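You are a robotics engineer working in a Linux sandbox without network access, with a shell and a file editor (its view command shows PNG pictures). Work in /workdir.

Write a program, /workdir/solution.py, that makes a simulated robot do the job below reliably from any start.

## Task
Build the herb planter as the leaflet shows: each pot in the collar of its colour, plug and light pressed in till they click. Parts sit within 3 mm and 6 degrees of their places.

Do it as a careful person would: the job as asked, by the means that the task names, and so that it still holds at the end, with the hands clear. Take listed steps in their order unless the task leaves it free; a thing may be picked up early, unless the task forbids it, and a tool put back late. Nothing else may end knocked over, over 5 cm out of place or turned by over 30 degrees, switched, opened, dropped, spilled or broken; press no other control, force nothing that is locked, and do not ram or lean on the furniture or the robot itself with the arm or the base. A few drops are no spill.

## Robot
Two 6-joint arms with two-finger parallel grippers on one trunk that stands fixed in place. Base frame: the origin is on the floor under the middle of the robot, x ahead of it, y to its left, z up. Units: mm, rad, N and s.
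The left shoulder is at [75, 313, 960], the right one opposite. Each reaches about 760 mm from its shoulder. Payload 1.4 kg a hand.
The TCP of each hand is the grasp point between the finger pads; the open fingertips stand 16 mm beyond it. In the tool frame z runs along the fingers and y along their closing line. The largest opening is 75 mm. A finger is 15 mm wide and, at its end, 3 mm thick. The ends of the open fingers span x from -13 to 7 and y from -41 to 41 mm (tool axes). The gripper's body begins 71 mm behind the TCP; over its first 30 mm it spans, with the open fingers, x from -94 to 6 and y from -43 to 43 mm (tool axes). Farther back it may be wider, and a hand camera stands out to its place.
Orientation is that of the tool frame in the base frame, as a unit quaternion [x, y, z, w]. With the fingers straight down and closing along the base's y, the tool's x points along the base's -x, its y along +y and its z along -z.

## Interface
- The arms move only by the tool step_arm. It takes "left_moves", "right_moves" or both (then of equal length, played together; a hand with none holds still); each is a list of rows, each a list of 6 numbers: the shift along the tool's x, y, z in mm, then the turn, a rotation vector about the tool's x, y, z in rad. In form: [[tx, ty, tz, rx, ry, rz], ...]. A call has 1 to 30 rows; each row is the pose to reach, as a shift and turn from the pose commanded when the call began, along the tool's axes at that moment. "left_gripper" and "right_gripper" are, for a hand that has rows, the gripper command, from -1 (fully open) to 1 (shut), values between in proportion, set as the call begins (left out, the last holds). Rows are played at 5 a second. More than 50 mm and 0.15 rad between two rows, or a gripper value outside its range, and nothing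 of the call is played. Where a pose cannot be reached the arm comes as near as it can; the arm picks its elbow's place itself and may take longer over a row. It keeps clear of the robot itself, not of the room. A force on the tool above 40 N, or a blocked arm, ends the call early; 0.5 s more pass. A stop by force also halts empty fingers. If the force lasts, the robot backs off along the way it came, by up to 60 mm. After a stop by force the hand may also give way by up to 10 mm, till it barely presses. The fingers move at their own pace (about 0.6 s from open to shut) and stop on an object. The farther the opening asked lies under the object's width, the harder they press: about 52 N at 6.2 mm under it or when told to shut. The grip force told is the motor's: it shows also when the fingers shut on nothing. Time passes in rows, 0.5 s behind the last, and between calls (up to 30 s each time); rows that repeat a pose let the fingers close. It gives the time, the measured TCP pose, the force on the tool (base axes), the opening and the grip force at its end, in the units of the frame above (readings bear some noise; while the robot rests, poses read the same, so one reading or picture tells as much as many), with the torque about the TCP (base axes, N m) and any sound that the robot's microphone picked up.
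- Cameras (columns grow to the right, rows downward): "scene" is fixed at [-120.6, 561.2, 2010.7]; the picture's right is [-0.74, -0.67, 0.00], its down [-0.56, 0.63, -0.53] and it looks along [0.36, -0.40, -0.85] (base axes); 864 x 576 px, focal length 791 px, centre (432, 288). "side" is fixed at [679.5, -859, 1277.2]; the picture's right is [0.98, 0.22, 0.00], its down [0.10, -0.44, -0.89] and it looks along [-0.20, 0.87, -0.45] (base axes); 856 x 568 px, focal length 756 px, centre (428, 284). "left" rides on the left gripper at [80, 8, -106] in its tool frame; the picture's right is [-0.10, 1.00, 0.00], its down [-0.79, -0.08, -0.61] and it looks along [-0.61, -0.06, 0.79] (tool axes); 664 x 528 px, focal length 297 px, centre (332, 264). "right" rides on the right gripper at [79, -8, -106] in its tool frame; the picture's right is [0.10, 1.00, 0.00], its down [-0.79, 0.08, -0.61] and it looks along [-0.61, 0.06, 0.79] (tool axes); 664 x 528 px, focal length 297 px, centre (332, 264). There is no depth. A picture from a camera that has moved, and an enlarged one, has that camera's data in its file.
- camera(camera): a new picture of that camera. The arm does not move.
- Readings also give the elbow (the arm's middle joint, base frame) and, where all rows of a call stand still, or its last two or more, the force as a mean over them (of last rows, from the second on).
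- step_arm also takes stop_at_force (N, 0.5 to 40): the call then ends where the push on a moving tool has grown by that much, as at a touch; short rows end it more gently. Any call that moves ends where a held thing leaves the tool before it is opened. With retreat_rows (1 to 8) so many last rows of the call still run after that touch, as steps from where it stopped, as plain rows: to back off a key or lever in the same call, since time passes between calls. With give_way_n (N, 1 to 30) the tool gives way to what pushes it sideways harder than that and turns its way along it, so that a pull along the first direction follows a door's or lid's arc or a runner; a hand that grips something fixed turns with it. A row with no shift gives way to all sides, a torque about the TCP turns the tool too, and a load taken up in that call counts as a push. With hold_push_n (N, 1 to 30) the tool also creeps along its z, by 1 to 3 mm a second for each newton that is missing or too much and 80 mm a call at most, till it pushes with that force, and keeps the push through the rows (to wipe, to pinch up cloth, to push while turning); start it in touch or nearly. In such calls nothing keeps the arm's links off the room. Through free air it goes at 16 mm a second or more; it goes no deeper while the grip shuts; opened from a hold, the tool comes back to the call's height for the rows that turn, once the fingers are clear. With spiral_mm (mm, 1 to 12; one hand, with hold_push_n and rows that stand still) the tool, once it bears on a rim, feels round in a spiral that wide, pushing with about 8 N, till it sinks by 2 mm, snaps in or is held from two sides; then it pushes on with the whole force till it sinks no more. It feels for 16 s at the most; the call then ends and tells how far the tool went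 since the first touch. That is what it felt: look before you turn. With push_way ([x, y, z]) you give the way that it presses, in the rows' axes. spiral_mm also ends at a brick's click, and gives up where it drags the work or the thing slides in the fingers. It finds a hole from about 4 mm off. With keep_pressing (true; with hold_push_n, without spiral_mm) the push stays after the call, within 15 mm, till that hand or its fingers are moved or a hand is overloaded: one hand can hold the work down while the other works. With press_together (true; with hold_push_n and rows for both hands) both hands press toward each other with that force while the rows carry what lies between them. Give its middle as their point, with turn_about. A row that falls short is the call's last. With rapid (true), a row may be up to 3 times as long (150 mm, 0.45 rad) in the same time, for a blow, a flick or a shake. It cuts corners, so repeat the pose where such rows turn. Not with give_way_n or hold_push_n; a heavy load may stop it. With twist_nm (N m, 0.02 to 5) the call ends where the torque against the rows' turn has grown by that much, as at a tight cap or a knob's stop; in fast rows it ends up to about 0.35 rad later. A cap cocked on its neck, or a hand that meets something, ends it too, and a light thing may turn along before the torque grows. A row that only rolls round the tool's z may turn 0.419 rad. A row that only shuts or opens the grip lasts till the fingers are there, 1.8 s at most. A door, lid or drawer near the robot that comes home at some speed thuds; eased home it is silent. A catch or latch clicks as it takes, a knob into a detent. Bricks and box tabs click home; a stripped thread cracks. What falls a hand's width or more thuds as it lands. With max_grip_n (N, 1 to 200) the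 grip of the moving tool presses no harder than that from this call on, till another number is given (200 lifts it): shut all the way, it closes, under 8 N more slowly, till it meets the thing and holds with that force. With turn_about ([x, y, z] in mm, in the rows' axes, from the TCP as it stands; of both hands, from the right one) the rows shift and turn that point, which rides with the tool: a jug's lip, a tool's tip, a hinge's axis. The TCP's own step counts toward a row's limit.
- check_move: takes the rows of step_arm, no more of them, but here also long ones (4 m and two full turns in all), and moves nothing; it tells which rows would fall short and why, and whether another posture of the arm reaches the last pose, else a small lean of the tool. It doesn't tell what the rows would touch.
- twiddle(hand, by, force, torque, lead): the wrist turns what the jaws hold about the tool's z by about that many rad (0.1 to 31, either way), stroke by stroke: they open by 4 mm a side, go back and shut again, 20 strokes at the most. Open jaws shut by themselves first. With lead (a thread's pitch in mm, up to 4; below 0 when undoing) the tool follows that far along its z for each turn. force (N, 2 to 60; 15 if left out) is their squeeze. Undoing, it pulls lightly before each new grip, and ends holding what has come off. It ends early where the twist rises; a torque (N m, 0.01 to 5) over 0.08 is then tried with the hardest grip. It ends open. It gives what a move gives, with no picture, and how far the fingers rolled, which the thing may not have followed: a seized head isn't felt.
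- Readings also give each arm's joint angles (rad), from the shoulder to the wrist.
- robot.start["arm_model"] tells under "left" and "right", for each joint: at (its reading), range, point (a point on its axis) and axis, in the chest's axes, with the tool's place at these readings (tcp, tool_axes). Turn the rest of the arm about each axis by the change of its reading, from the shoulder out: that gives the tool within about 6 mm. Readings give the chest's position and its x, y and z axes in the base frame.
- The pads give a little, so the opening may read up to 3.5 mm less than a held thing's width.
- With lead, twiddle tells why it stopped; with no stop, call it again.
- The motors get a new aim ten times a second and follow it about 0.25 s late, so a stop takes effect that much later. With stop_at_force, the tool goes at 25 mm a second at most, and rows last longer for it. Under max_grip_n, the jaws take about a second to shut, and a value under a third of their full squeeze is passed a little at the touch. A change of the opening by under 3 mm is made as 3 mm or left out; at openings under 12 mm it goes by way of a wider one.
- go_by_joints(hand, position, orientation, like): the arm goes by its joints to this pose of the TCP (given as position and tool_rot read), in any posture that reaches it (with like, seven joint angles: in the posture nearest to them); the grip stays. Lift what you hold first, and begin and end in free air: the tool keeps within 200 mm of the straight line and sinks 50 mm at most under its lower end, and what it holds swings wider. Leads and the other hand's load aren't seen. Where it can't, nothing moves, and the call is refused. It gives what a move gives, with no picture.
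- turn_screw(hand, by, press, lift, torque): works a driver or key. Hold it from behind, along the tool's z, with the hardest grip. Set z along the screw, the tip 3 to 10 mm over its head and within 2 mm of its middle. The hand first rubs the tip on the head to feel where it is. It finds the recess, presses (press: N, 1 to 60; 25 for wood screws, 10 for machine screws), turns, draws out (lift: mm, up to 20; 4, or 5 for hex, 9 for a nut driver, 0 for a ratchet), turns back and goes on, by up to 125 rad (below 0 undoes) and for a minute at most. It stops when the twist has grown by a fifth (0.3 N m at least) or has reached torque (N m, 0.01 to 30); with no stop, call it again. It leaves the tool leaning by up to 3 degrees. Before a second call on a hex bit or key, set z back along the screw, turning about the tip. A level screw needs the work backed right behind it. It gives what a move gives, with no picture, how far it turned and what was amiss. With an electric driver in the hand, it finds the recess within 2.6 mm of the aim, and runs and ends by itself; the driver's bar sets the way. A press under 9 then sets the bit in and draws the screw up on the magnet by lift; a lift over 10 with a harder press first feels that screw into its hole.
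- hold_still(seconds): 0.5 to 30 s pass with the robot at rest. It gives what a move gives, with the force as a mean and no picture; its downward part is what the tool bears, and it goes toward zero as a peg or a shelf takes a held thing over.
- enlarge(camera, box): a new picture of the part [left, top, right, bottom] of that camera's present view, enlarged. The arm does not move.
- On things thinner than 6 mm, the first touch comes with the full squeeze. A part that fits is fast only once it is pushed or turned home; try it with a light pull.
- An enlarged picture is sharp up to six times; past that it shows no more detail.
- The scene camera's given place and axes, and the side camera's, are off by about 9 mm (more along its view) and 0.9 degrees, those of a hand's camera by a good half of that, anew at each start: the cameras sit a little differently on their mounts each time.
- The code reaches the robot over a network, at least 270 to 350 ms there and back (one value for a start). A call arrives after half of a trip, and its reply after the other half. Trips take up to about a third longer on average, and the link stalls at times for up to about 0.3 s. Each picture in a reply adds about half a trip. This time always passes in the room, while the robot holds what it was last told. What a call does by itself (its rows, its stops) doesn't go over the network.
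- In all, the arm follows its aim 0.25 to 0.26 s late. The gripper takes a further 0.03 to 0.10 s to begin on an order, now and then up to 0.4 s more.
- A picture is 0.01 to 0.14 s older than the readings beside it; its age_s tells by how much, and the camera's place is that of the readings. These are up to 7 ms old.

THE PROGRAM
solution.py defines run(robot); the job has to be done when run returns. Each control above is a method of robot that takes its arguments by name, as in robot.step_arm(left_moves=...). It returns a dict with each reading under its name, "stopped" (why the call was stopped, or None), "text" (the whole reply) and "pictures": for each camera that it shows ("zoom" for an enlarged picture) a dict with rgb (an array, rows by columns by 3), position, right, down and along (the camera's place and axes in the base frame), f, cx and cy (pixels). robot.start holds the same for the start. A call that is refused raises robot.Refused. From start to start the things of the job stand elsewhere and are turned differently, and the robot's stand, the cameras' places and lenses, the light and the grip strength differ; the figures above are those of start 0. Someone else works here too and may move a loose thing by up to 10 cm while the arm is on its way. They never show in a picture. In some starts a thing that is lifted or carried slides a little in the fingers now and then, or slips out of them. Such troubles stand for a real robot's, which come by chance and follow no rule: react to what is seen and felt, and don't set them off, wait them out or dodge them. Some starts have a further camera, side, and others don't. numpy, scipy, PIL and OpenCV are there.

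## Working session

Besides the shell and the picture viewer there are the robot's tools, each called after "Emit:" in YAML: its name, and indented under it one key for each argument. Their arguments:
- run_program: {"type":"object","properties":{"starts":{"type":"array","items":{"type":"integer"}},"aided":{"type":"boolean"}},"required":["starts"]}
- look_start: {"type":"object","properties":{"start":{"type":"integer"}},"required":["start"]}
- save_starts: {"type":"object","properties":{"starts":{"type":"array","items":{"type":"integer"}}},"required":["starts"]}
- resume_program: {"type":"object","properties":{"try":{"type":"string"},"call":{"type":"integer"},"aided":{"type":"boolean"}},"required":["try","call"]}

Start 0 reads:
clock: 0.0
left_position: [240.1, 489.3, 1023.8]
left_tool_rot: [-0.004, 1.0, 0.007, -0.001]
left_contact_force: [0.4, 0.6, -0.4]
left_torque: [0.03, 0.02, 0.01]
left_grip_width: 75.1
left_grip_force: 0.1
left_joint angles: [-0.696, 0.086, 0.0, 1.562, 1.485, 1.583, -0.688]
left_elbow: [92.9, 326.9, 1223.0]
right_position: [282.7, -434.9, 995.3]
right_tool_rot: [0.003, 1.0, -0.007, 0.0]
right_contact_force: [0.2, -0.2, 0.1]
right_torque: [-0.04, -0.01, -0.01]
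right_grip_width: 75.1
right_grip_force: 0.1
right_joint angles: [-0.463, 0.098, 0.0, 1.662, 1.375, 1.583, -0.456]
right_elbow: [100.8, -320.1, 1223.1]
chest position: [-0.1, 0.1, 959.9]
chest axes: [[1.0, 0.0, 0.0], [0.0, 1.0, 0.0], [0.0, 0.0, 1.0]]
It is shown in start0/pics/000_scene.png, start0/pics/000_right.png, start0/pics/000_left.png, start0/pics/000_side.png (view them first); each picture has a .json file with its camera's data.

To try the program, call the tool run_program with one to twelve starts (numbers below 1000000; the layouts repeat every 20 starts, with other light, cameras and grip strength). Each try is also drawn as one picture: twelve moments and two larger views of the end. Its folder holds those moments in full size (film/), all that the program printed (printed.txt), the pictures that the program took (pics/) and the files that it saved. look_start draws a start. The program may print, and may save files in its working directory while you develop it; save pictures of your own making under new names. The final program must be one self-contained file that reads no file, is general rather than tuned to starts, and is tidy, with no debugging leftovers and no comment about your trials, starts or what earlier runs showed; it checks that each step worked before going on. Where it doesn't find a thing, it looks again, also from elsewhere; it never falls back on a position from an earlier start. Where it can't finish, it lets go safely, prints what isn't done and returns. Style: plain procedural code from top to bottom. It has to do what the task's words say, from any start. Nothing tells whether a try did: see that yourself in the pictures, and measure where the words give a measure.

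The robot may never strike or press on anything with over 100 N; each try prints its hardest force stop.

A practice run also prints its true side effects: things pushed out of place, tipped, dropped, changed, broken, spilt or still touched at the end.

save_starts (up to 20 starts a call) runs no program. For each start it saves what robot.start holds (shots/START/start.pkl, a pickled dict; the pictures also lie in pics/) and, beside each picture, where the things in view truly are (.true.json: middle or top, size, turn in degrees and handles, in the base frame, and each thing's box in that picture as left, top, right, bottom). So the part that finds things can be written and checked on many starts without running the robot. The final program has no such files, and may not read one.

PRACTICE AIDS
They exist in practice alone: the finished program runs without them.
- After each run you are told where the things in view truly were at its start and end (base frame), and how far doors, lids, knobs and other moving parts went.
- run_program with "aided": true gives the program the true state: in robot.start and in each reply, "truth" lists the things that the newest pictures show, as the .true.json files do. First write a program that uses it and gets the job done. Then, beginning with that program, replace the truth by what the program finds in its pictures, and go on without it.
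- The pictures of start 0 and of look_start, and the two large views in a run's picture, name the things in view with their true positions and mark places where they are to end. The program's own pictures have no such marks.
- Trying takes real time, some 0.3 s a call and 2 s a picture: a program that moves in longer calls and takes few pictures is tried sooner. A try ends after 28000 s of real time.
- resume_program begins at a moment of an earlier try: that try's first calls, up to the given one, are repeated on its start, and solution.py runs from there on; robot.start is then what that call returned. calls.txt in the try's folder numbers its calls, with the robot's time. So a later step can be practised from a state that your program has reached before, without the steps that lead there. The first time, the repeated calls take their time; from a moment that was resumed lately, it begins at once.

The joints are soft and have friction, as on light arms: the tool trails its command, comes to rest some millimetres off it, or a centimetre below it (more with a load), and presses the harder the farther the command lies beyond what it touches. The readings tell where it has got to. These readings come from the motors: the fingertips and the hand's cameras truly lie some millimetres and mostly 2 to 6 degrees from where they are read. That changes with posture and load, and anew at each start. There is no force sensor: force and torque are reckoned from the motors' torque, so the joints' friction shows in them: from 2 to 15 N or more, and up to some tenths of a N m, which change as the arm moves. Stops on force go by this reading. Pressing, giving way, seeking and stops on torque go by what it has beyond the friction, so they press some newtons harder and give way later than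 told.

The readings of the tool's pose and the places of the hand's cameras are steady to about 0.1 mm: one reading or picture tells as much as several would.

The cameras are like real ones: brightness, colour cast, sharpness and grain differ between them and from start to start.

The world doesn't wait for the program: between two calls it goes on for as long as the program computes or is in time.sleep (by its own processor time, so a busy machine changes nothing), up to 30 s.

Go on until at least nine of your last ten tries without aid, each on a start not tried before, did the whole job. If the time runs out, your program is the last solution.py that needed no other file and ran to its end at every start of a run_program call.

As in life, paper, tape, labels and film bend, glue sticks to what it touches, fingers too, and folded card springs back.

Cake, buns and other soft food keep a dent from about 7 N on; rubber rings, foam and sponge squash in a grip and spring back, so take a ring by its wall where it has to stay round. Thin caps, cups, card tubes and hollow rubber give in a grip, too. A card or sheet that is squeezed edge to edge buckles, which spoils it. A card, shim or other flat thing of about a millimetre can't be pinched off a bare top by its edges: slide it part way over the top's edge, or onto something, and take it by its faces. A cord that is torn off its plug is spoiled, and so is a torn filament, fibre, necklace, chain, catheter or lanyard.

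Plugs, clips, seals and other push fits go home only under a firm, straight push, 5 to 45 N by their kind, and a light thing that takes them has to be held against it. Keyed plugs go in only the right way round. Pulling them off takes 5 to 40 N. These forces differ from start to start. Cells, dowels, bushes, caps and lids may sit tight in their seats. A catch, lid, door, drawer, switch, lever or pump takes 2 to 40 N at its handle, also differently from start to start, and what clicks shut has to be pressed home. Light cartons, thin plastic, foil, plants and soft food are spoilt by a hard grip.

```bash
cd /workdir; ls -laR . | head -50; cat start0/pics/*.json; nproc; free -g; python3 -V; pip list 2>/dev/null
```

```text
.:
total 16
drwxr-xr-x  4 agent agent 4096 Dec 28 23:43 .
drwxr-xr-x 22 root  root  4096 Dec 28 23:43 ..
drwxr-xr-x  2 agent agent 4096 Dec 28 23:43 pics
drwxr-xr-x  3 agent agent 4096 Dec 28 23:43 start0

./pics:
total 8
drwxr-xr-x 2 agent agent 4096 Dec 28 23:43 .
drwxr-xr-x 4 agent agent 4096 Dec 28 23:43 ..

./start0:
total 12
drwxr-xr-x 3 agent agent 4096 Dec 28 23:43 .
drwxr-xr-x 4 agent agent 4096 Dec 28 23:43 ..
drwxr-xr-x 2 agent agent 4096 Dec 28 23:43 pics

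./start0/pics:
total 2260
drwxr-xr-x 2 agent agent   4096 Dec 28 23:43 .
drwxr-xr-x 3 agent agent   4096 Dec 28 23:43 ..
-rw-r--r-- 1 agent agent    197 Jan  1  1970 000_left.json
-rw-r--r-- 1 agent agent 449107 Jan  1  1970 000_left.png
-rw-r--r-- 1 agent agent    198 Jan  1  1970 000_right.json
-rw-r--r-- 1 agent agent 404201 Jan  1  1970 000_right.png
-rw-r--r-- 1 agent agent    198 Jan  1  1970 000_scene.json
-rw-r--r-- 1 agent agent 730844 Jan  1  1970 000_scene.png
-rw-r--r-- 1 agent agent    194 Jan  1  1970 000_side.json
-rw-r--r-- 1 agent agent 700099 Jan  1  1970 000_side.png
{"position": [160.0, 494.5, 1131.5], "right": [0.0898, 0.9958, 0.0147], "down": [0.7888, -0.0801, 0.6094], "along": [0.6079, -0.0431, -0.7928], "f": 297.2, "cx": 332.0, "cy": 264.0, "age_s": 0.072}{"position": [204.0, -439.5, 1101.7], "right": [-0.0891, 0.9959, -0.0134], "down": [0.7886, 0.0788, 0.6099], "along": [0.6084, 0.0437, -0.7924], "f": 297.2, "cx": 332.0, "cy": 264.0, "age_s": 0.072}{"position": [-120.6, 561.2, 2010.7], "right": [-0.7438, -0.6684, 0.0], "down": [-0.5649, 0.6286, -0.5346], "along": [0.3574, -0.3976, -0.8451], "f": 791.3, "cx": 432.0, "cy": 288.0, "age_s": 0.096}{"position": [679.5, -859.0, 1277.2], "right": [0.9756, 0.2193, 0.0], "down": [0.0984, -0.4376, -0.8938], "along": [-0.196, 0.872, -0.4485], "f": 755.6, "cx": 428.0, "cy": 284.0, "age_s": 0.082}2
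               total        used        free      shared  buff/cache   available
Mem:               3           0           3           0           0           3
Swap:              0           0           0
Python 3.13.15
```

View /workdir/start0/pics/000_scene.png

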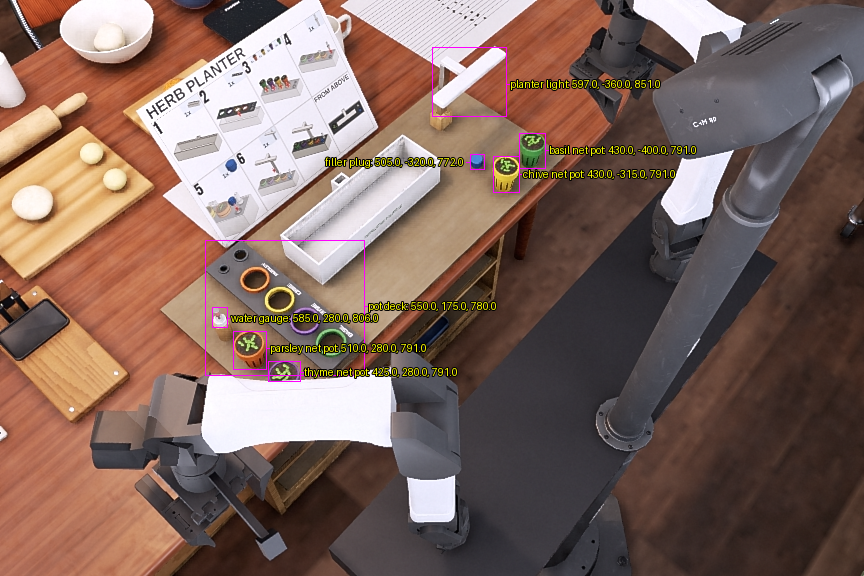

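View /workdir/start0/pics/000_side.png

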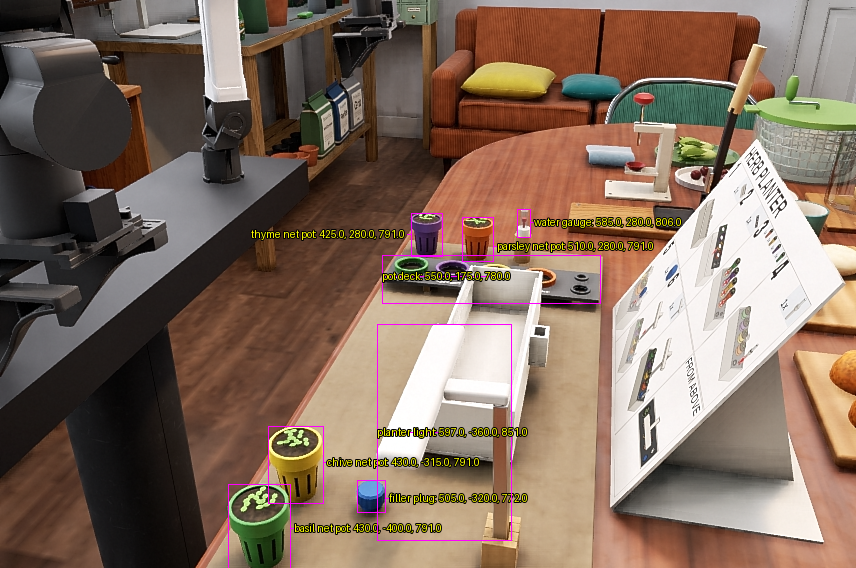

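View /workdir/start0/pics/000_left.png

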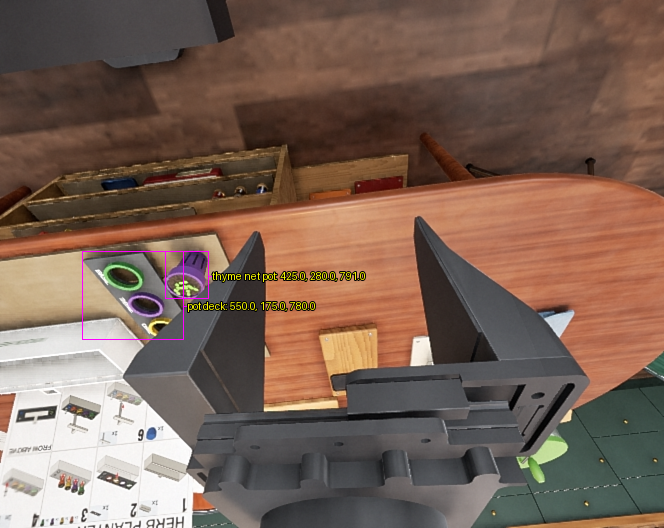

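View /workdir/start0/pics/000_right.png

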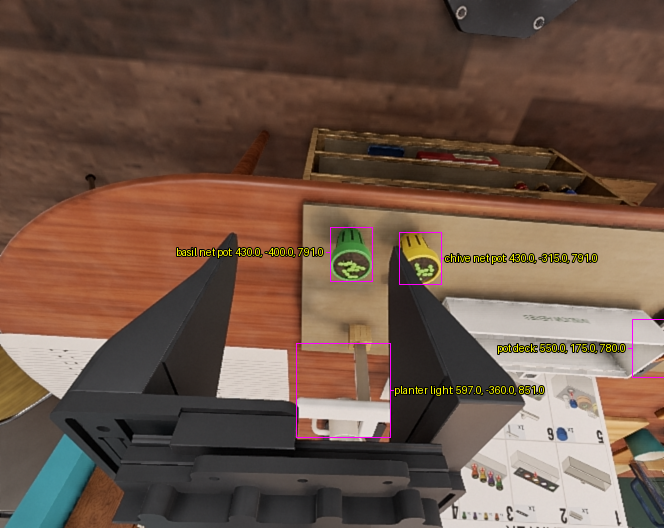

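Emit:
save_starts:
  starts: [0,1,2,3,4,5,6,7,8,9,10,11,12,13,14,15,16,17,18,19]

```text
shots/0: start.pkl, pics/000_scene.true.json, pics/000_right.true.json, pics/000_left.true.json, pics/000_side.true.json
shots/1: start.pkl, pics/000_scene.true.json, pics/000_right.true.json, pics/000_left.true.json, pics/000_side.true.json
shots/2: start.pkl, pics/000_scene.true.json, pics/000_right.true.json, pics/000_left.true.json, pics/000_side.true.json
shots/3: start.pkl, pics/000_scene.true.json, pics/000_right.true.json, pics/000_left.true.json, pics/000_side.true.json
shots/4: start.pkl, pics/000_scene.true.json, pics/000_right.true.json, pics/000_left.true.json, pics/000_side.true.json
shots/5: start.pkl, pics/000_scene.true.json, pics/000_right.true.json, pics/000_left.true.json, pics/000_side.true.json
shots/6: start.pkl, pics/000_scene.true.json, pics/000_right.true.json, pics/000_left.true.json, pics/000_side.true.json
shots/7: start.pkl, pics/000_scene.true.json, pics/000_right.true.json, pics/000_left.true.json, pics/000_side.true.json
shots/8: start.pkl, pics/000_scene.true.json, pics/000_right.true.json, pics/000_left.true.json, pics/000_side.true.json
shots/9: start.pkl, pics/000_scene.true.json, pics/000_right.true.json, pics/000_left.true.json, pics/000_side.true.json
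shots/10: start.pkl, pics/000_scene.true.json, pics/000_right.true.json, pics/000_left.true.json, pics/000_side.true.json
shots/11: start.pkl, pics/000_scene.true.json, pics/000_right.true.json, pics/000_left.true.json, pics/000_side.true.json
shots/12: start.pkl, pics/000_scene.true.json, pics/000_right.true.json, pics/000_left.true.json, pics/000_side.true.json
shots/13: start.pkl, pics/000_scene.true.json, pics/000_right.true.json, pics/000_left.true.json, pics/000_side.true.json
shots/14: start.pkl, pics/000_scene.true.json, pics/000_right.true.json, pics/000_left.true.json, pics/000_side.true.json
shots/15: start.pkl, pics/000_scene.true.json, pics/000_right.true.json, pics/000_left.true.json, pics/000_side.true.json
shots/16: start.pkl, pics/000_scene.true.json, pics/000_right.true.json, pics/000_left.true.json, pics/000_side.true.json
shots/17: start.pkl, pics/000_scene.true.json, pics/000_right.true.json, pics/000_left.true.json, pics/000_side.true.json
shots/18: start.pkl, pics/000_scene.true.json, pics/000_right.true.json, pics/000_left.true.json, pics/000_side.true.json
shots/19: start.pkl, pics/000_scene.true.json, pics/000_right.true.json, pics/000_left.true.json, pics/000_side.true.json
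```

```bash
cd /workdir; ls shots/0 shots/0/pics; cat shots/0/pics/000_scene.true.json; echo; python3 -c "
import pickle
d=pickle.load(open('shots/0/start.pkl','rb'))
for k,v in d.items():
    if k=='pictures':
        for c,p in v.items(): print(c,{a:(b if a!='rgb' else b.shape) for a,b in p.items()})
    else: print(k,repr(v))
"; python3 -c "import numpy,scipy,cv2,PIL;print(numpy.__version__,scipy.__version__,cv2.__version__,PIL.__version__)"; python3 -c "import matplotlib"
```

```text
shots/0:
pics
start.pkl

shots/0/pics:
000_left.json
000_left.png
000_left.true.json
000_right.json
000_right.png
000_right.true.json
000_scene.json
000_scene.png
000_scene.true.json
000_side.json
000_side.png
000_side.true.json
{"time_s": 0.0, "things": [{"name": "pot deck", "centre": [550.0, 175.0, 780.0], "size": [320.0, 90.0, 14.0], "yaw": 0.0, "tilt": 0, "foot_top_z": [773.0, 787.0], "box": [205, 240, 364, 375]}, {"name": "basil net pot", "centre": [430.0, -400.0, 791.0], "size": [51.0, 51.0, 60.0], "yaw": -90.0, "tilt": 0, "foot_top_z": [761.0, 821.0], "box": [519, 133, 545, 168]}, {"name": "thyme net pot", "centre": [425.0, 280.0, 791.0], "size": [51.0, 51.0, 60.0], "yaw": -90.0, "tilt": 0, "foot_top_z": [761.0, 821.0], "box": [268, 361, 300, 381]}, {"name": "chive net pot", "centre": [430.0, -315.0, 791.0], "size": [51.0, 51.0, 60.0], "yaw": -90.0, "tilt": 0, "foot_top_z": [761.0, 821.0], "box": [493, 156, 519, 192]}, {"name": "parsley net pot", "centre": [510.0, 280.0, 791.0], "size": [51.0, 51.0, 60.0], "yaw": -90.0, "tilt": 0, "foot_top_z": [761.0, 821.0], "box": [233, 331, 266, 369]}, {"name": "water gauge", "centre": [585.0, 280.0, 806.0], "size": [21.0, 21.0, 86.0], "yaw": -90.0, "tilt": 0, "foot_top_z": [763.0, 849.0], "box": [212, 307, 227, 327]}, {"name": "filler plug",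 "centre": [505.0, -320.0, 772.0], "size": [27.0, 27.0, 22.0], "yaw": -90.0, "tilt": 0, "foot_top_z": [761.0, 783.0], "box": [470, 154, 484, 169]}, {"name": "planter light", "centre": [597.0, -360.0, 851.0], "size": [190.0, 82.0, 182.0], "yaw": -90.0, "tilt": 2, "foot_top_z": [758.0, 943.0], "box": [432, 47, 506, 116]}]}
stopped None
text 'clock: 0.0\nleft_position: [240.1, 489.3, 1023.8]\nleft_tool_rot: [-0.004, 1.0, 0.007, -0.001]\nleft_contact_force: [0.4, 0.6, -0.4]\nleft_torque: [0.03, 0.02, 0.01]\nleft_grip_width: 75.1\nleft_grip_force: 0.1\nleft_joint angles: [-0.696, 0.086, 0.0, 1.562, 1.485, 1.583, -0.688]\nleft_elbow: [92.9, 326.9, 1223.0]\nright_position: [282.7, -434.9, 995.3]\nright_tool_rot: [0.003, 1.0, -0.007, 0.0]\nright_contact_force: [0.2, -0.2, 0.1]\nright_torque: [-0.04, -0.01, -0.01]\nright_grip_width: 75.1\nright_grip_force: 0.1\nright_joint angles: [-0.463, 0.098, 0.0, 1.662, 1.375, 1.583, -0.456]\nright_elbow: [100.8, -320.1, 1223.1]\nchest position: [-0.1, 0.1, 959.9]\nchest axes: [[1.0, 0.0, 0.0], [0.0, 1.0, 0.0], [0.0, 0.0, 1.0]]'
clock 0.0
left_position [240.1, 489.3, 1023.8]
left_tool_rot [-0.004, 1.0, 0.007, -0.001]
left_contact_force [0.4, 0.6, -0.4]
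left_torque [0.03, 0.02, 0.01]
left_grip_width 75.1
left_grip_force 0.1
left_joint angles [-0.696, 0.086, 0.0, 1.562, 1.485, 1.583, -0.688]
left_elbow [92.9, 326.9, 1223.0]
right_position [282.7, -434.9, 995.3]
right_tool_rot [0.003, 1.0, -0.007, 0.0]
right_contact_force [0.2, -0.2, 0.1]
right_torque [-0.04, -0.01, -0.01]
right_grip_width 75.1
right_grip_force 0.1
right_joint angles [-0.463, 0.098, 0.0, 1.662, 1.375, 1.583, -0.456]
right_elbow [100.8, -320.1, 1223.1]
chest position [-0.1, 0.1, 959.9]
chest axes [[1.0, 0.0, 0.0], [0.0, 1.0, 0.0], [0.0, 0.0, 1.0]]
scene {'position': array([-120.6,  561.2, 2010.7]), 'right': array([-0.7438, -0.6684,  0.    ]), 'down': array([-0.5649,  0.6286, -0.5346]), 'along': array([ 0.3574, -0.3976, -0.8451]), 'f': 791.3, 'cx': 432.0, 'cy': 288.0, 'age_s': 0.096, 'rgb': (576, 864, 3)}
right {'position': array([ 204. , -439.5, 1101.7]), 'right': array([-0.0891,  0.9959, -0.0134]), 'down': array([0.7886, 0.0788, 0.6099]), 'along': array([ 0.6084,  0.0437, -0.7924]), 'f': 297.2, 'cx': 332.0, 'cy': 264.0, 'age_s': 0.072, 'rgb': (528, 664, 3)}
left {'position': array([ 160. ,  494.5, 1131.5]), 'right': array([0.0898, 0.9958, 0.0147]), 'down': array([ 0.7888, -0.0801,  0.6094]), 'along': array([ 0.6079, -0.0431, -0.7928]), 'f': 297.2, 'cx': 332.0, 'cy': 264.0, 'age_s': 0.072, 'rgb': (528, 664, 3)}
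side {'position': array([ 679.5, -859. , 1277.2]), 'right': array([0.9756, 0.2193, 0.    ]), 'down': array([ 0.0984, -0.4376, -0.8938]), 'along': array([-0.196 ,  0.872 , -0.4485]), 'f': 755.6, 'cx': 428.0, 'cy': 284.0, 'age_s': 0.082, 'rgb': (568, 856, 3)}
arm_model {'left': {'at': [-0.69569, 0.08587, 0.0, 1.56224, 1.48528, 1.58301, -0.68696], 'range': [[-2.58309, 3.01942], [-1.53589, 2.05949], [0.0, 0.0], [0.03491, 3.05433], [-1.53589, 1.53589], [0.03491, 3.10669], [-2.05949, 2.05949]], 'point': [[60.0, 300.0, -40.9], [75.4, 312.8, 0.0], [75.4, 312.8, 0.0], [92.7, 327.3, 263.0], [283.8, 486.8, 304.0], [314.6, 512.5, 230.3], [284.2, 487.8, 194.7]], 'axis': [[0.0, 0.0, -1.0], [-0.6409, 0.7676, 0.0], [0.0, 0.0, 0.0], [-0.6409, 0.7676, 0.0], [-0.6409, 0.7676, 0.0], [0.7676, 0.6409, 0.0083], [0.0015, -0.0147, 0.9999]], 'slides': [False, False, False, False, False, False, False], 'tcp': [240.0, 489.3, 63.7], 'tool_axes': [[-1.0, -0.0087, 0.0013], [-0.0087, 0.9999, 0.0147], [-0.0015, 0.0147, -0.9999]]}, 'right': {'at': [-0.46216, 0.09791, 0.0, 1.66225, 1.37584, 1.58336, -0.45483], 'range': [[-2.58309, 3.01942], [-1.53589, 2.05949], [0.0, 0.0], [0.03491, 3.05433], [-1.53589, 1.53589], [0.03491, 3.10669], [-2.05949, 2.05949]], 'point': [[60.0, -300.0, -40.9], [77.9, -308.9, 0.0], [77.9, -308.9, 0.0], [101.0, -320.4, 262.7], [326.5, -432.7, 275.5], [362.2, -450.5, 201.7], [326.8, -433.4, 166.2]], 'axis': [[0.0, 0.0, 1.0], [0.4459, 0.8951, 0.0], [0.0, 0.0, 0.0], [0.4459, 0.8951, 0.0], [0.4459, 0.8951, 0.0], [-0.8951, 0.4459, -0.0055], [-0.0007, -0.0137, -0.9999]], 'slides': [False, False, False, False, False, False, False], 'tcp': [282.7, -434.9, 35.3], 'tool_axes': [[-1.0, 0.0074, 0.0006], [0.0074, 0.9999, -0.0137], [-0.0007, -0.0137, -0.9999]]}}
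2.3.5 1.16.1 4.12.0 12.3.0Traceback (most recent call last):
  File "<string>", line 1, in <module>
    import matplotlib
ModuleNotFoundError: No module named 'matplotlib'
```

```bash
cd /workdir; python3 -c "
import pickle,json,glob
for s in range(20):
    d=pickle.load(open(f'shots/{s}/start.pkl','rb'))
    print('---',s,list(d['pictures']),d['left_position'],d['right_position'],d['chest position'], d['pictures']['scene']['position'],d['pictures']['scene']['f'],d['pictures']['scene']['rgb'].shape, d['pictures']['left']['f'],d['pictures']['left']['rgb'].shape)
    T={}
    for f in glob.glob(f'shots/{s}/pics/*.true.json'):
        for t in json.load(open(f))['things']: T[t['name']]=t
    print('   '+' | '.join(f\"{n.split()[0]} {[int(x) for x in t['centre']]} {t['yaw']:.0f}\" for n,t in sorted(T.items())))
    print('   ',T['pot deck']['size'],T['planter light']['size'],T['basil net pot']['size'],T['water gauge']['size'],T['filler plug']['size'])
"
mkdir -p w; python3 -c "
from PIL import Image
for k in range(0,20,4):
    W=Image.new('RGB',(1728,1152))
    for i in range(4):
        im=Image.open(f'shots/{k+i}/pics/000_scene.png').convert('RGB'); im.thumbnail((864,576))
        W.paste(im,((i%2)*864,(i//2)*576))
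    W.save(f'w/scenes{k}.png')
"
```

```text
--- 0 ['scene', 'right', 'left', 'side'] [240.1, 489.3, 1023.8] [282.7, -434.9, 995.3] [-0.1, 0.1, 959.9] [-120.6  561.2 2010.7] 791.3 (576, 864, 3) 297.2 (528, 664, 3)
   basil [430, -400, 791] -90 | chive [430, -315, 791] -90 | filler [505, -320, 772] -90 | parsley [510, 280, 791] -90 | planter [597, -360, 851] -90 | pot [550, 175, 780] 0 | thyme [425, 280, 791] -90 | water [585, 280, 806] -90
    [320.0, 90.0, 14.0] [190.0, 82.0, 182.0] [51.0, 51.0, 60.0] [21.0, 21.0, 86.0] [27.0, 27.0, 22.0]
--- 1 ['scene', 'right', 'left', 'side'] [239.4, 488.8, 997.2] [283.6, -435.5, 995.7] [0.0, -0.1, 960.0] [ 217.2  716.  1578.8] 791.3 (576, 864, 3) 297.2 (528, 664, 3)
   basil [430, -400, 791] -90 | chive [430, -315, 791] -90 | filler [505, -320, 772] -90 | parsley [510, 280, 791] -90 | planter [597, -360, 851] -90 | pot [550, 175, 780] 0 | thyme [425, 280, 791] -90 | water [585, 280, 806] -90
    [320.0, 90.0, 14.0] [190.0, 82.0, 182.0] [51.0, 51.0, 60.0] [21.0, 21.0, 86.0] [27.0, 27.0, 22.0]
--- 2 ['scene', 'right', 'left', 'side'] [324.5, 227.2, 998.6] [283.2, -435.4, 995.3] [-0.0, -0.0, 960.1] [ 308.5  504.1 1625. ] 641.5 (576, 864, 3) 297.2 (528, 664, 3)
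   basil [430, -400, 791] -90 | chive [430, -315, 791] -90 | filler [505, -320, 772] -90 | herb [590, -70, 796] -90 | parsley [510, 280, 791] -90 | planter [550, -70, 778] -90 | planter [597, -360, 851] -90 | pot [550, 175, 780] 0 | thyme [425, 280, 791] -90 | water [585, 280, 806] -90
    [320.0, 90.0, 14.0] [190.0, 82.0, 182.0] [51.0, 51.0, 60.0] [21.0, 21.0, 86.0] [27.0, 27.0, 22.0]
--- 3 ['scene', 'right', 'left', 'side'] [322.5, 230.3, 998.8] [282.2, -434.5, 995.6] [-0.1, -0.1, 960.0] [ 530.8 -794.6 1475.5] 641.2 (576, 864, 3) 297.2 (528, 664, 3)
   basil [430, -400, 791] -90 | chive [430, -315, 791] -90 | filler [505, -320, 772] -90 | parsley [510, 280, 791] -90 | planter [550, -70, 778] -90 | planter [597, -360, 851] -90 | pot [550, 175, 780] 0 | thyme [425, 280, 791] -90 | water [585, 280, 806] -90
    [320.0, 90.0, 14.0] [190.0, 82.0, 182.0] [51.0, 51.0, 60.0] [21.0, 21.0, 86.0] [27.0, 27.0, 22.0]
--- 4 ['scene', 'right', 'left', 'side'] [239.7, 488.4, 996.2] [281.9, -433.2, 997.7] [-0.0, 0.0, 960.0] [ 180.9  513.1 1724. ] 744.3 (576, 864, 3) 297.2 (528, 664, 3)
   basil [430, -400, 791] -90 | chive [430, -315, 791] -90 | filler [505, -320, 772] -90 | parsley [510, 280, 791] -90 | planter [597, -360, 851] -90 | pot [550, 175, 780] 0 | thyme [425, 280, 791] -90 | water [585, 280, 806] -90
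    [320.0, 90.0, 14.0] [190.0, 82.0, 182.0] [51.0, 51.0, 60.0] [21.0, 21.0, 86.0] [27.0, 27.0, 22.0]
--- 5 ['scene', 'right', 'left', 'side'] [241.1, 486.5, 996.8] [282.6, -434.3, 996.1] [0.2, -0.2, 959.8] [ 158.7  493.3 1733.3] 753.3 (576, 864, 3) 297.2 (528, 664, 3)
   basil [430, -400, 791] -90 | chive [430, -315, 791] -90 | filler [505, -320, 772] -90 | parsley [510, 280, 791] -90 | planter [597, -360, 851] -90 | pot [550, 175, 780] 0 | thyme [425, 280, 791] -90 | water [585, 280, 806] -90
    [320.0, 90.0, 14.0] [190.0, 82.0, 182.0] [51.0, 51.0, 60.0] [21.0, 21.0, 86.0] [27.0, 27.0, 22.0]
--- 6 ['scene', 'right', 'left', 'side'] [325.7, 225.6, 999.2] [281.1, -434.7, 994.0] [0.0, 0.1, 959.8] [  18.   562.2 1931.7] 791.3 (576, 864, 3) 297.2 (528, 664, 3)
   basil [430, -400, 791] -90 | chive [430, -315, 791] -90 | filler [505, -320, 772] -90 | herb [590, -70, 796] -90 | parsley [510, 280, 791] -90 | planter [550, -70, 778] -90 | planter [597, -360, 851] -90 | pot [550, 175, 780] 0 | thyme [425, 280, 791] -90 | water [585, 280, 806] -90
    [320.0, 90.0, 14.0] [190.0, 82.0, 182.0] [51.0, 51.0, 60.0] [21.0, 21.0, 86.0] [27.0, 27.0, 22.0]
--- 7 ['scene', 'right', 'left', 'side'] [241.5, 488.4, 997.7] [282.8, -435.5, 994.9] [-0.1, 0.0, 960.1] [ -47.2  606.4 2006.3] 766.8 (576, 864, 3) 297.2 (528, 664, 3)
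   basil [430, -400, 791] -90 | chive [430, -315, 791] -90 | filler [505, -320, 772] -90 | parsley [510, 280, 791] -90 | planter [597, -360, 851] -90 | pot [550, 175, 780] 0 | thyme [425, 280, 791] -90 | water [585, 280, 806] -90
    [320.0, 90.0, 14.0] [190.0, 82.0, 182.0] [51.0, 51.0, 60.0] [21.0, 21.0, 86.0] [27.0, 27.0, 22.0]
--- 8 ['scene', 'right', 'left', 'side'] [240.3, 488.4, 997.0] [281.3, -434.3, 994.3] [0.1, -0.1, 959.9] [  64.5  665.3 2027.1] 791.3 (576, 864, 3) 297.2 (528, 664, 3)
   basil [430, -400, 791] -90 | chive [430, -315, 791] -90 | filler [505, -320, 772] -90 | parsley [510, 280, 791] -90 | planter [597, -360, 851] -90 | pot [550, 175, 780] 0 | thyme [425, 280, 791] -90 | water [585, 280, 806] -90
    [320.0, 90.0, 14.0] [190.0, 82.0, 182.0] [51.0, 51.0, 60.0] [21.0, 21.0, 86.0] [27.0, 27.0, 22.0]
--- 9 ['scene', 'right', 'left', 'side'] [240.0, 488.4, 996.7] [282.9, -435.3, 995.3] [-0.1, 0.0, 959.9] [ 263.8 -734.1 1520.8] 619.6 (576, 864, 3) 297.2 (528, 664, 3)
   basil [430, -400, 791] -90 | chive [430, -315, 791] -90 | filler [505, -320, 772] -90 | parsley [510, 280, 791] -90 | planter [597, -360, 851] -90 | pot [550, 175, 780] 0 | thyme [425, 280, 791] -90 | water [585, 280, 806] -90
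    [320.0, 90.0, 14.0] [190.0, 82.0, 182.0] [51.0, 51.0, 60.0] [21.0, 21.0, 86.0] [27.0, 27.0, 22.0]
--- 10 ['scene', 'right', 'left', 'side'] [239.1, 487.9, 997.2] [280.7, -433.8, 994.3] [0.1, 0.1, 959.9] [ 239.7  537.7 1721.1] 728.0 (576, 864, 3) 297.2 (528, 664, 3)
   basil [430, -400, 791] -90 | chive [430, -315, 791] -90 | filler [505, -320, 772] -90 | parsley [510, 280, 791] -90 | planter [597, -360, 851] -90 | pot [550, 175, 780] 0 | thyme [425, 280, 791] -90 | water [585, 280, 806] -90
    [320.0, 90.0, 14.0] [190.0, 82.0, 182.0] [51.0, 51.0, 60.0] [21.0, 21.0, 86.0] [27.0, 27.0, 22.0]
--- 11 ['scene', 'right', 'left', 'side'] [319.7, 227.0, 998.0] [282.9, -435.0, 995.5] [0.1, -0.1, 960.0] [ 228.6  404.2 1682.3] 631.9 (576, 864, 3) 297.2 (528, 664, 3)
   basil [430, -400, 791] -90 | chive [430, -315, 791] -90 | filler [505, -320, 772] -90 | herb [590, -70, 796] -90 | parsley [510, 280, 791] -90 | planter [550, -70, 778] -90 | planter [597, -360, 851] -90 | pot [550, 175, 780] 0 | thyme [425, 280, 791] -90 | water [585, 280, 806] -90
    [320.0, 90.0, 14.0] [190.0, 82.0, 182.0] [51.0, 51.0, 60.0] [21.0, 21.0, 86.0] [27.0, 27.0, 22.0]
--- 12 ['scene', 'right', 'left', 'side'] [329.2, 218.4, 998.4] [279.5, -432.9, 994.4] [-0.1, 0.1, 960.1] [ 123.5 -896.4 1836.9] 791.3 (576, 864, 3) 297.2 (528, 664, 3)
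   basil [430, -400, 791] -90 | chive [430, -315, 791] -90 | filler [505, -320, 772] -90 | herb [590, -70, 796] -90 | parsley [510, 280, 791] -90 | planter [550, -70, 778] -90 | planter [597, -360, 851] -90 | pot [550, 175, 780] 0 | thyme [425, 280, 791] -90 | water [585, 280, 806] -90
    [320.0, 90.0, 14.0] [190.0, 82.0, 182.0] [51.0, 51.0, 60.0] [21.0, 21.0, 86.0] [27.0, 27.0, 22.0]
--- 13 ['scene', 'right', 'left', 'side'] [320.1, 232.1, 998.6] [281.9, -434.8, 995.0] [0.1, 0.0, 960.1] [ 240.2  492.2 1610.6] 627.8 (576, 864, 3) 297.2 (528, 664, 3)
   basil [430, -400, 791] -90 | chive [430, -315, 791] -90 | filler [505, -320, 772] -90 | parsley [510, 280, 791] -90 | planter [597, -360, 851] -90 | pot [550, 175, 780] 0 | thyme [425, 280, 791] -90 | water [585, 280, 806] -90
    [320.0, 90.0, 14.0] [190.0, 82.0, 182.0] [51.0, 51.0, 60.0] [21.0, 21.0, 86.0] [27.0, 27.0, 22.0]
--- 14 ['scene', 'right', 'left', 'side'] [323.8, 227.3, 998.4] [281.6, -434.0, 996.0] [-0.3, -0.0, 960.0] [  -31.1 -1241.3  2005.6] 791.3 (576, 864, 3) 297.2 (528, 664, 3)
   basil [430, -400, 791] -90 | chive [430, -315, 791] -90 | filler [505, -320, 772] -90 | herb [590, -70, 796] -90 | parsley [510, 280, 791] -90 | planter [550, -70, 778] -90 | planter [597, -360, 851] -90 | pot [550, 175, 780] 0 | thyme [425, 280, 791] -90 | water [585, 280, 806] -90
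    [320.0, 90.0, 14.0] [190.0, 82.0, 182.0] [51.0, 51.0, 60.0] [21.0, 21.0, 86.0] [27.0, 27.0, 22.0]
--- 15 ['scene', 'right', 'left', 'side'] [322.9, 229.6, 998.6] [282.2, -435.3, 992.9] [0.1, 0.0, 960.0] [ 164.7 -903.8 1833.8] 791.3 (576, 864, 3) 297.2 (528, 664, 3)
   basil [430, -400, 791] -90 | chive [430, -315, 791] -90 | filler [505, -320, 772] -90 | herb [590, -70, 796] -90 | parsley [510, 280, 791] -90 | planter [550, -70, 778] -90 | planter [597, -360, 851] -90 | pot [550, 175, 780] 0 | thyme [425, 280, 791] -90 | water [585, 280, 806] -90
    [320.0, 90.0, 14.0] [190.0, 82.0, 182.0] [51.0, 51.0, 60.0] [21.0, 21.0, 86.0] [27.0, 27.0, 22.0]
--- 16 ['scene', 'right', 'left', 'side'] [240.7, 490.1, 996.7] [283.7, -435.3, 994.8] [0.0, 0.1, 960.0] [ 574.7  788.1 1512.2] 791.3 (576, 864, 3) 297.2 (528, 664, 3)
   basil [430, -400, 791] -90 | chive [430, -315, 791] -90 | filler [505, -320, 772] -90 | parsley [510, 280, 791] -90 | planter [597, -360, 851] -90 | pot [550, 175, 780] 0 | thyme [425, 280, 791] -90 | water [585, 280, 806] -90
    [320.0, 90.0, 14.0] [190.0, 82.0, 182.0] [51.0, 51.0, 60.0] [21.0, 21.0, 86.0] [27.0, 27.0, 22.0]
--- 17 ['scene', 'right', 'left', 'side'] [240.5, 488.1, 997.9] [282.4, -435.0, 996.3] [-0.1, -0.1, 959.9] [ 262.2  718.  1595.6] 777.3 (576, 864, 3) 297.2 (528, 664, 3)
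   basil [430, -400, 791] -90 | chive [430, -315, 791] -90 | filler [505, -320, 772] -90 | parsley [510, 280, 791] -90 | planter [597, -360, 851] -90 | pot [550, 175, 780] 0 | thyme [425, 280, 791] -90 | water [585, 280, 806] -90
    [320.0, 90.0, 14.0] [190.0, 82.0, 182.0] [51.0, 51.0, 60.0] [21.0, 21.0, 86.0] [27.0, 27.0, 22.0]
--- 18 ['scene', 'right', 'left', 'side'] [320.9, 232.6, 998.5] [282.8, -435.4, 996.1] [-0.1, -0.0, 960.1] [ 279.2 -751.6 1510. ] 625.8 (576, 864, 3) 297.2 (528, 664, 3)
   basil [430, -400, 791] -90 | chive [430, -315, 791] -90 | filler [505, -320, 772] -90 | parsley [510, 280, 791] -90 | planter [597, -360, 851] -90 | pot [550, 175, 780] 0 | thyme [425, 280, 791] -90 | water [585, 280, 806] -90
    [320.0, 90.0, 14.0] [190.0, 82.0, 182.0] [51.0, 51.0, 60.0] [21.0, 21.0, 86.0] [27.0, 27.0, 22.0]
--- 19 ['scene', 'right', 'left', 'side'] [240.9, 489.2, 997.2] [283.5, -436.0, 995.0] [0.1, 0.1, 960.0] [ 357.5  644.7 1667.1] 733.3 (576, 864, 3) 297.2 (528, 664, 3)
   basil [430, -400, 791] -90 | chive [430, -315, 791] -90 | filler [505, -320, 772] -90 | parsley [510, 280, 791] -90 | planter [597, -360, 851] -90 | pot [550, 175, 780] 0 | thyme [425, 280, 791] -90 | water [585, 280, 806] -90
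    [320.0, 90.0, 14.0] [190.0, 82.0, 182.0] [51.0, 51.0, 60.0] [21.0, 21.0, 86.0] [27.0, 27.0, 22.0]
```

View /workdir/w/scenes0.png

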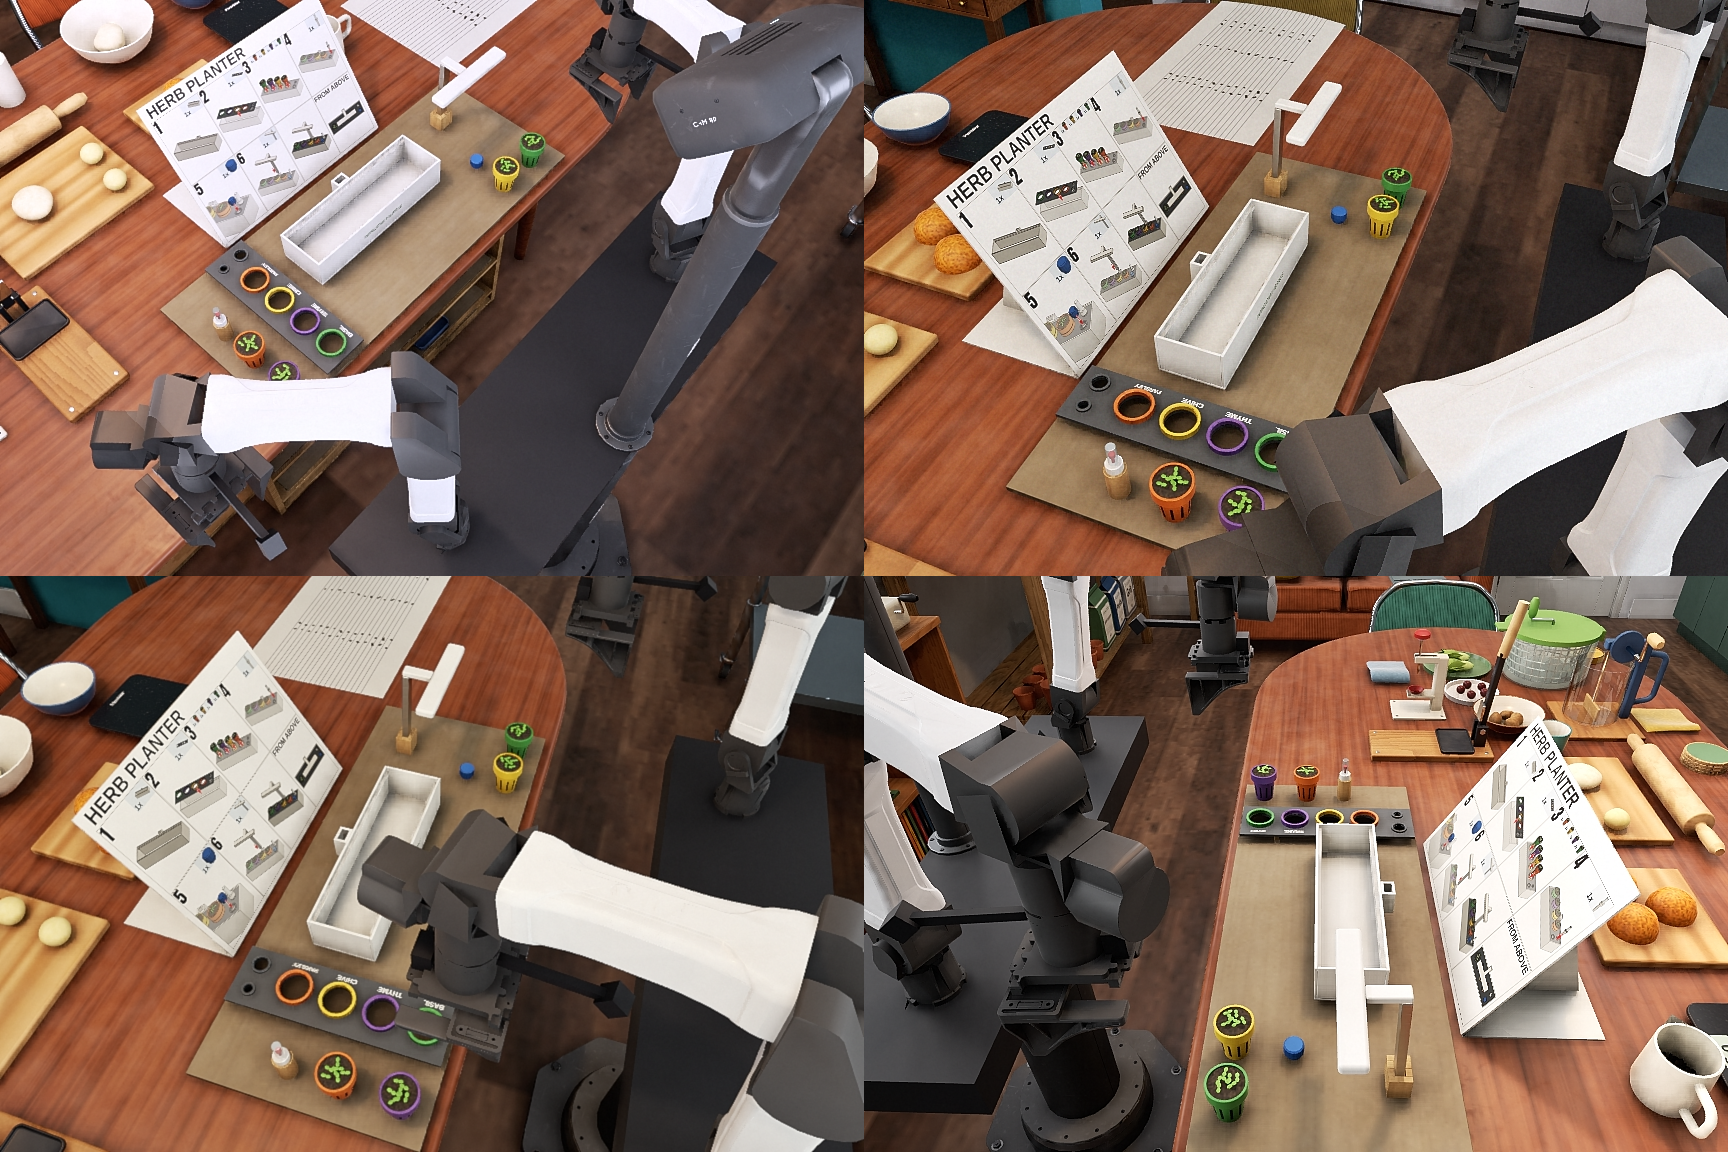

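```bash
cd /workdir; python3 -c "
import json,glob
T={}
for f in glob.glob('shots/2/pics/*.true.json'):
    for t in json.load(open(f))['things']: T[t['name']]=t
for t in T.values(): print(t)
"; cat shots/2/pics/000_scene.true.json | head -c 300
```

```text
{'name': 'pot deck', 'centre': [550.0, 175.0, 780.0], 'size': [320.0, 90.0, 14.0], 'yaw': 0.0, 'tilt': 0, 'foot_top_z': [773.0, 787.0], 'box': [258, 187, 351, 357]}
{'name': 'basil net pot', 'centre': [430.0, -400.0, 791.0], 'size': [51.0, 51.0, 60.0], 'yaw': -90.0, 'tilt': 0, 'foot_top_z': [761.0, 821.0]}
{'name': 'thyme net pot', 'centre': [425.0, 280.0, 791.0], 'size': [51.0, 51.0, 60.0], 'yaw': -90.0, 'tilt': 0, 'foot_top_z': [761.0, 821.0], 'box': [366, 192, 413, 248]}
{'name': 'chive net pot', 'centre': [430.0, -315.0, 791.0], 'size': [51.0, 51.0, 60.0], 'yaw': -90.0, 'tilt': 0, 'foot_top_z': [761.0, 821.0]}
{'name': 'parsley net pot', 'centre': [510.0, 280.0, 791.0], 'size': [51.0, 51.0, 60.0], 'yaw': -90.0, 'tilt': 0, 'foot_top_z': [761.0, 821.0], 'box': [368, 249, 409, 300]}
{'name': 'water gauge', 'centre': [585.0, 280.0, 806.0], 'size': [21.0, 21.0, 86.0], 'yaw': -90.0, 'tilt': 0, 'foot_top_z': [763.0, 849.0], 'box': [380, 312, 395, 343]}
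{'name': 'filler plug', 'centre': [505.0, -320.0, 772.0], 'size': [27.0, 27.0, 22.0], 'yaw': -90.0, 'tilt': 0, 'foot_top_z': [761.0, 783.0], 'box': [0, 284, 5, 297]}
{'name': 'planter light', 'centre': [597.0, -360.0, 851.0], 'size': [190.0, 82.0, 182.0], 'yaw': -90.0, 'tilt': 2, 'foot_top_z': [758.0, 943.0], 'box': [0, 354, 25, 382]}
{'name': 'planter board', 'centre': [550.0, -70.0, 778.0], 'size': [790.0, 330.0, 57.0], 'yaw': -90.0, 'tilt': 0, 'foot_top_z': [750.0, 807.0], 'box': [0, 168, 421, 368]}
{'name': 'herb trough', 'centre': [590.0, -70.0, 796.0], 'size': [330.0, 121.0, 70.0], 'yaw': -90.0, 'tilt': 0, 'foot_top_z': [761.0, 831.0], 'box': [24, 285, 274, 368]}
{"time_s": 0.0, "things": [{"name": "pot deck", "centre": [550.0, 175.0, 780.0], "size": [320.0, 90.0, 14.0], "yaw": 0.0, "tilt": 0, "foot_top_z": [773.0, 787.0], "box": [224, 370, 455, 492]}, {"name": "basil net pot", "centre": [430.0, -400.0, 791.0], "size": [51.0, 51.0, 60.0], "yaw": -90.0, "tilt
```

```bash
cd /workdir; cat > solution.py <<'EOF'
import numpy as np, pickle
from PIL import Image
def proj(p, X):
    d=np.array(X,float)-p['position']
    z=d@p['along']
    return np.array([p['cx']+p['f']*(d@p['right'])/z, p['cy']+p['f']*(d@p['down'])/z])
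def run(robot):
    def zoom(cam, box, name):
        r=robot.enlarge(camera=cam, box=[int(b) for b in box])
        p=r['pictures']['zoom']
        print(name, {k:(v if k!='rgb' else v.shape) for k,v in p.items()})
        Image.fromarray(p['rgb']).save(name+'.png')
    s=robot.start['pictures']['scene']
    zoom('scene',[60,40,360,380],'leaf')
    zoom('scene',[110,190,230,290],'leaf1')
    zoom('scene',[150,150,270,250],'leaf2')
    zoom('scene',[190,110,310,210],'leaf3')
    zoom('scene',[220,70,340,170],'leaf4')
    zoom('scene',[150,260,280,370],'leaf5')
    zoom('scene',[200,220,320,320],'leaf6')
    zoom('scene',[230,170,350,270],'leaf7')
    for cam in ['scene','side']:
        s=robot.start['pictures'][cam]
        for n,X,r in [('gauge',[585,280,806],45),('plug',[505,-320,772],40),('light',[610,-360,850],100),('holder',[630,-360,780],45),('sock',[645,-70,810],45),('deckend',[680,175,780],50),('pot',[510,280,790],45)]:
            u=proj(s,X)
            b=[max(0,u[0]-r*1.3),max(0,u[1]-r),min(850,u[0]+r*1.3),min(560,u[1]+r)]
            try: zoom(cam,b,cam+'_'+n)
            except Exception as e: print(e)
EOF
```

```text
(no output)
```

Emit:
run_program:
  starts: [1]

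```text
start 1: the program ran to its end; ended at 19 s after 22 calls; force stops 0; side effects: none; picture: runs/002_start1/film.png
truly, at the start (base frame, mm): pot deck middle [550.0, 175.0, 780.0], turned 0.0 degrees; basil net pot middle [430.0, -400.0, 791.0], turned -90.0 degrees; thyme net pot middle [425.0, 280.0, 791.0], turned -90.0 degrees; chive net pot middle [430.0, -315.0, 791.0], turned -90.0 degrees; parsley net pot middle [510.0, 280.0, 791.0], turned -90.0 degrees; water gauge middle [585.0, 280.0, 806.0], turned -90.0 degrees; filler plug middle [505.0, -320.0, 772.0], turned -90.0 degrees; planter light middle [597.0, -360.0, 851.0], turned -90.0 degrees
truly, at the end (base frame, mm): pot deck middle [550.0, 175.0, 780.0], turned 0.0 degrees; basil net pot middle [430.0, -400.0, 791.0], turned -90.0 degrees; thyme net pot middle [425.0, 280.0, 791.0], turned -90.0 degrees; chive net pot middle [430.0, -315.0, 791.0], turned -90.0 degrees; parsley net pot middle [510.0, 280.0, 791.0], turned -90.0 degrees; water gauge middle [585.0, 280.0, 806.0], turned -90.0 degrees; filler plug middle [505.0, -320.0, 772.0], turned -90.0 degrees; planter light middle [597.0, -360.0, 851.0], turned -90.0 degrees
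': 5064.2, 'cx': 992.0, 'cy': 403.2, 'age_s': 0.095, 'rgb': (576, 864, 3)}
scene_deckend {'position': array([ 217.2,  716. , 1578.8]), 'right': array([-0.9383, -0.3458,  0.    ]), 'down': array([-0.2324,  0.6305, -0.7406]), 'along': array([ 0.2561, -0.6949, -0.6719]), 'f': 4557.7, 'cx': 1526.4, 'cy': -339.8, 'age_s': 0.101, 'rgb': (576, 864, 3)}
scene_pot {'position': array([ 217.2,  716. , 1578.8]), 'right': array([-0.9383, -0.3458,  0.    ]), 'down': array([-0.2324,  0.6305, -0.7406]), 'along': array([ 0.2561, -0.6949, -0.6719]), 'f': 5064.2, 'cx': 1126.4, 'cy': -1056.0, 'age_s': 0.12, 'rgb': (576, 864, 3)}
side_gauge {'position': array([ 280.8, -913.2, 1102.5]), 'right': array([ 0.9724, -0.2333,  0.    ]), 'down': array([-0.0568, -0.2368, -0.9699]), 'along': array([ 0.2263,  0.9431, -0.2436]), 'f': 4924.5, 'cx': 361.7, 'cy': 334.5, 'age_s': 0.095, 'rgb': (568, 856, 3)}
side_plug {'position': array([ 280.8, -913.2, 1102.5]), 'right': array([ 0.9724, -0.2333,  0.    ]), 'down': array([-0.0568, -0.2368, -0.9699]), 'along': array([ 0.2263,  0.9431, -0.2436]), 'f': 5540.0, 'cx': -203.9, 'cy': -1057.9, 'age_s': 0.112, 'rgb': (568, 856, 3)}
side_light {'position': array([ 280.8, -913.2, 1102.5]), 'right': array([ 0.9724, -0.2333,  0.    ]), 'down': array([-0.0568, -0.2368, -0.9699]), 'along': array([ 0.2263,  0.9431, -0.2436]), 'f': 2216.0, 'cx': -213.8, 'cy': -34.1, 'age_s': 0.091, 'rgb': (568, 856, 3)}
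side_holder {'position': array([ 280.8, -913.2, 1102.5]), 'right': array([ 0.9724, -0.2333,  0.    ]), 'down': array([-0.0568, -0.2368, -0.9699]), 'along': array([ 0.2263,  0.9431, -0.2436]), 'f': 4924.5, 'cx': -1096.1, 'cy': -889.9, 'age_s': 0.104, 'rgb': (568, 856, 3)}
side_sock {'position': array([ 280.8, -913.2, 1102.5]), 'right': array([ 0.9724, -0.2333,  0.    ]), 'down': array([-0.0568, -0.2368, -0.9699]), 'along': array([ 0.2263,  0.9431, -0.2436]), 'f': 4924.5, 'cx': -383.0, 'cy': -44.2, 'age_s': 0.117, 'rgb': (568, 856, 3)}
side_deckend {'position': array([ 280.8, -913.2, 1102.5]), 'right': array([ 0.9724, -0.2333,  0.    ]), 'down': array([-0.0568, -0.2368, -0.9699]), 'along': array([ 0.2263,  0.9431, -0.2436]), 'f': 4432.0, 'cx': -66.2, 'cy': 164.7, 'age_s': 0.113, 'rgb': (568, 856, 3)}
side_pot {'position': array([ 280.8, -913.2, 1102.5]), 'right': array([ 0.9724, -0.2333,  0.    ]), 'down': array([-0.0568, -0.2368, -0.9699]), 'along': array([ 0.2263,  0.9431, -0.2436]), 'f': 4924.5, 'cx': 652.0, 'cy': 258.8, 'age_s': 0.113, 'rgb': (568, 856, 3)}
```

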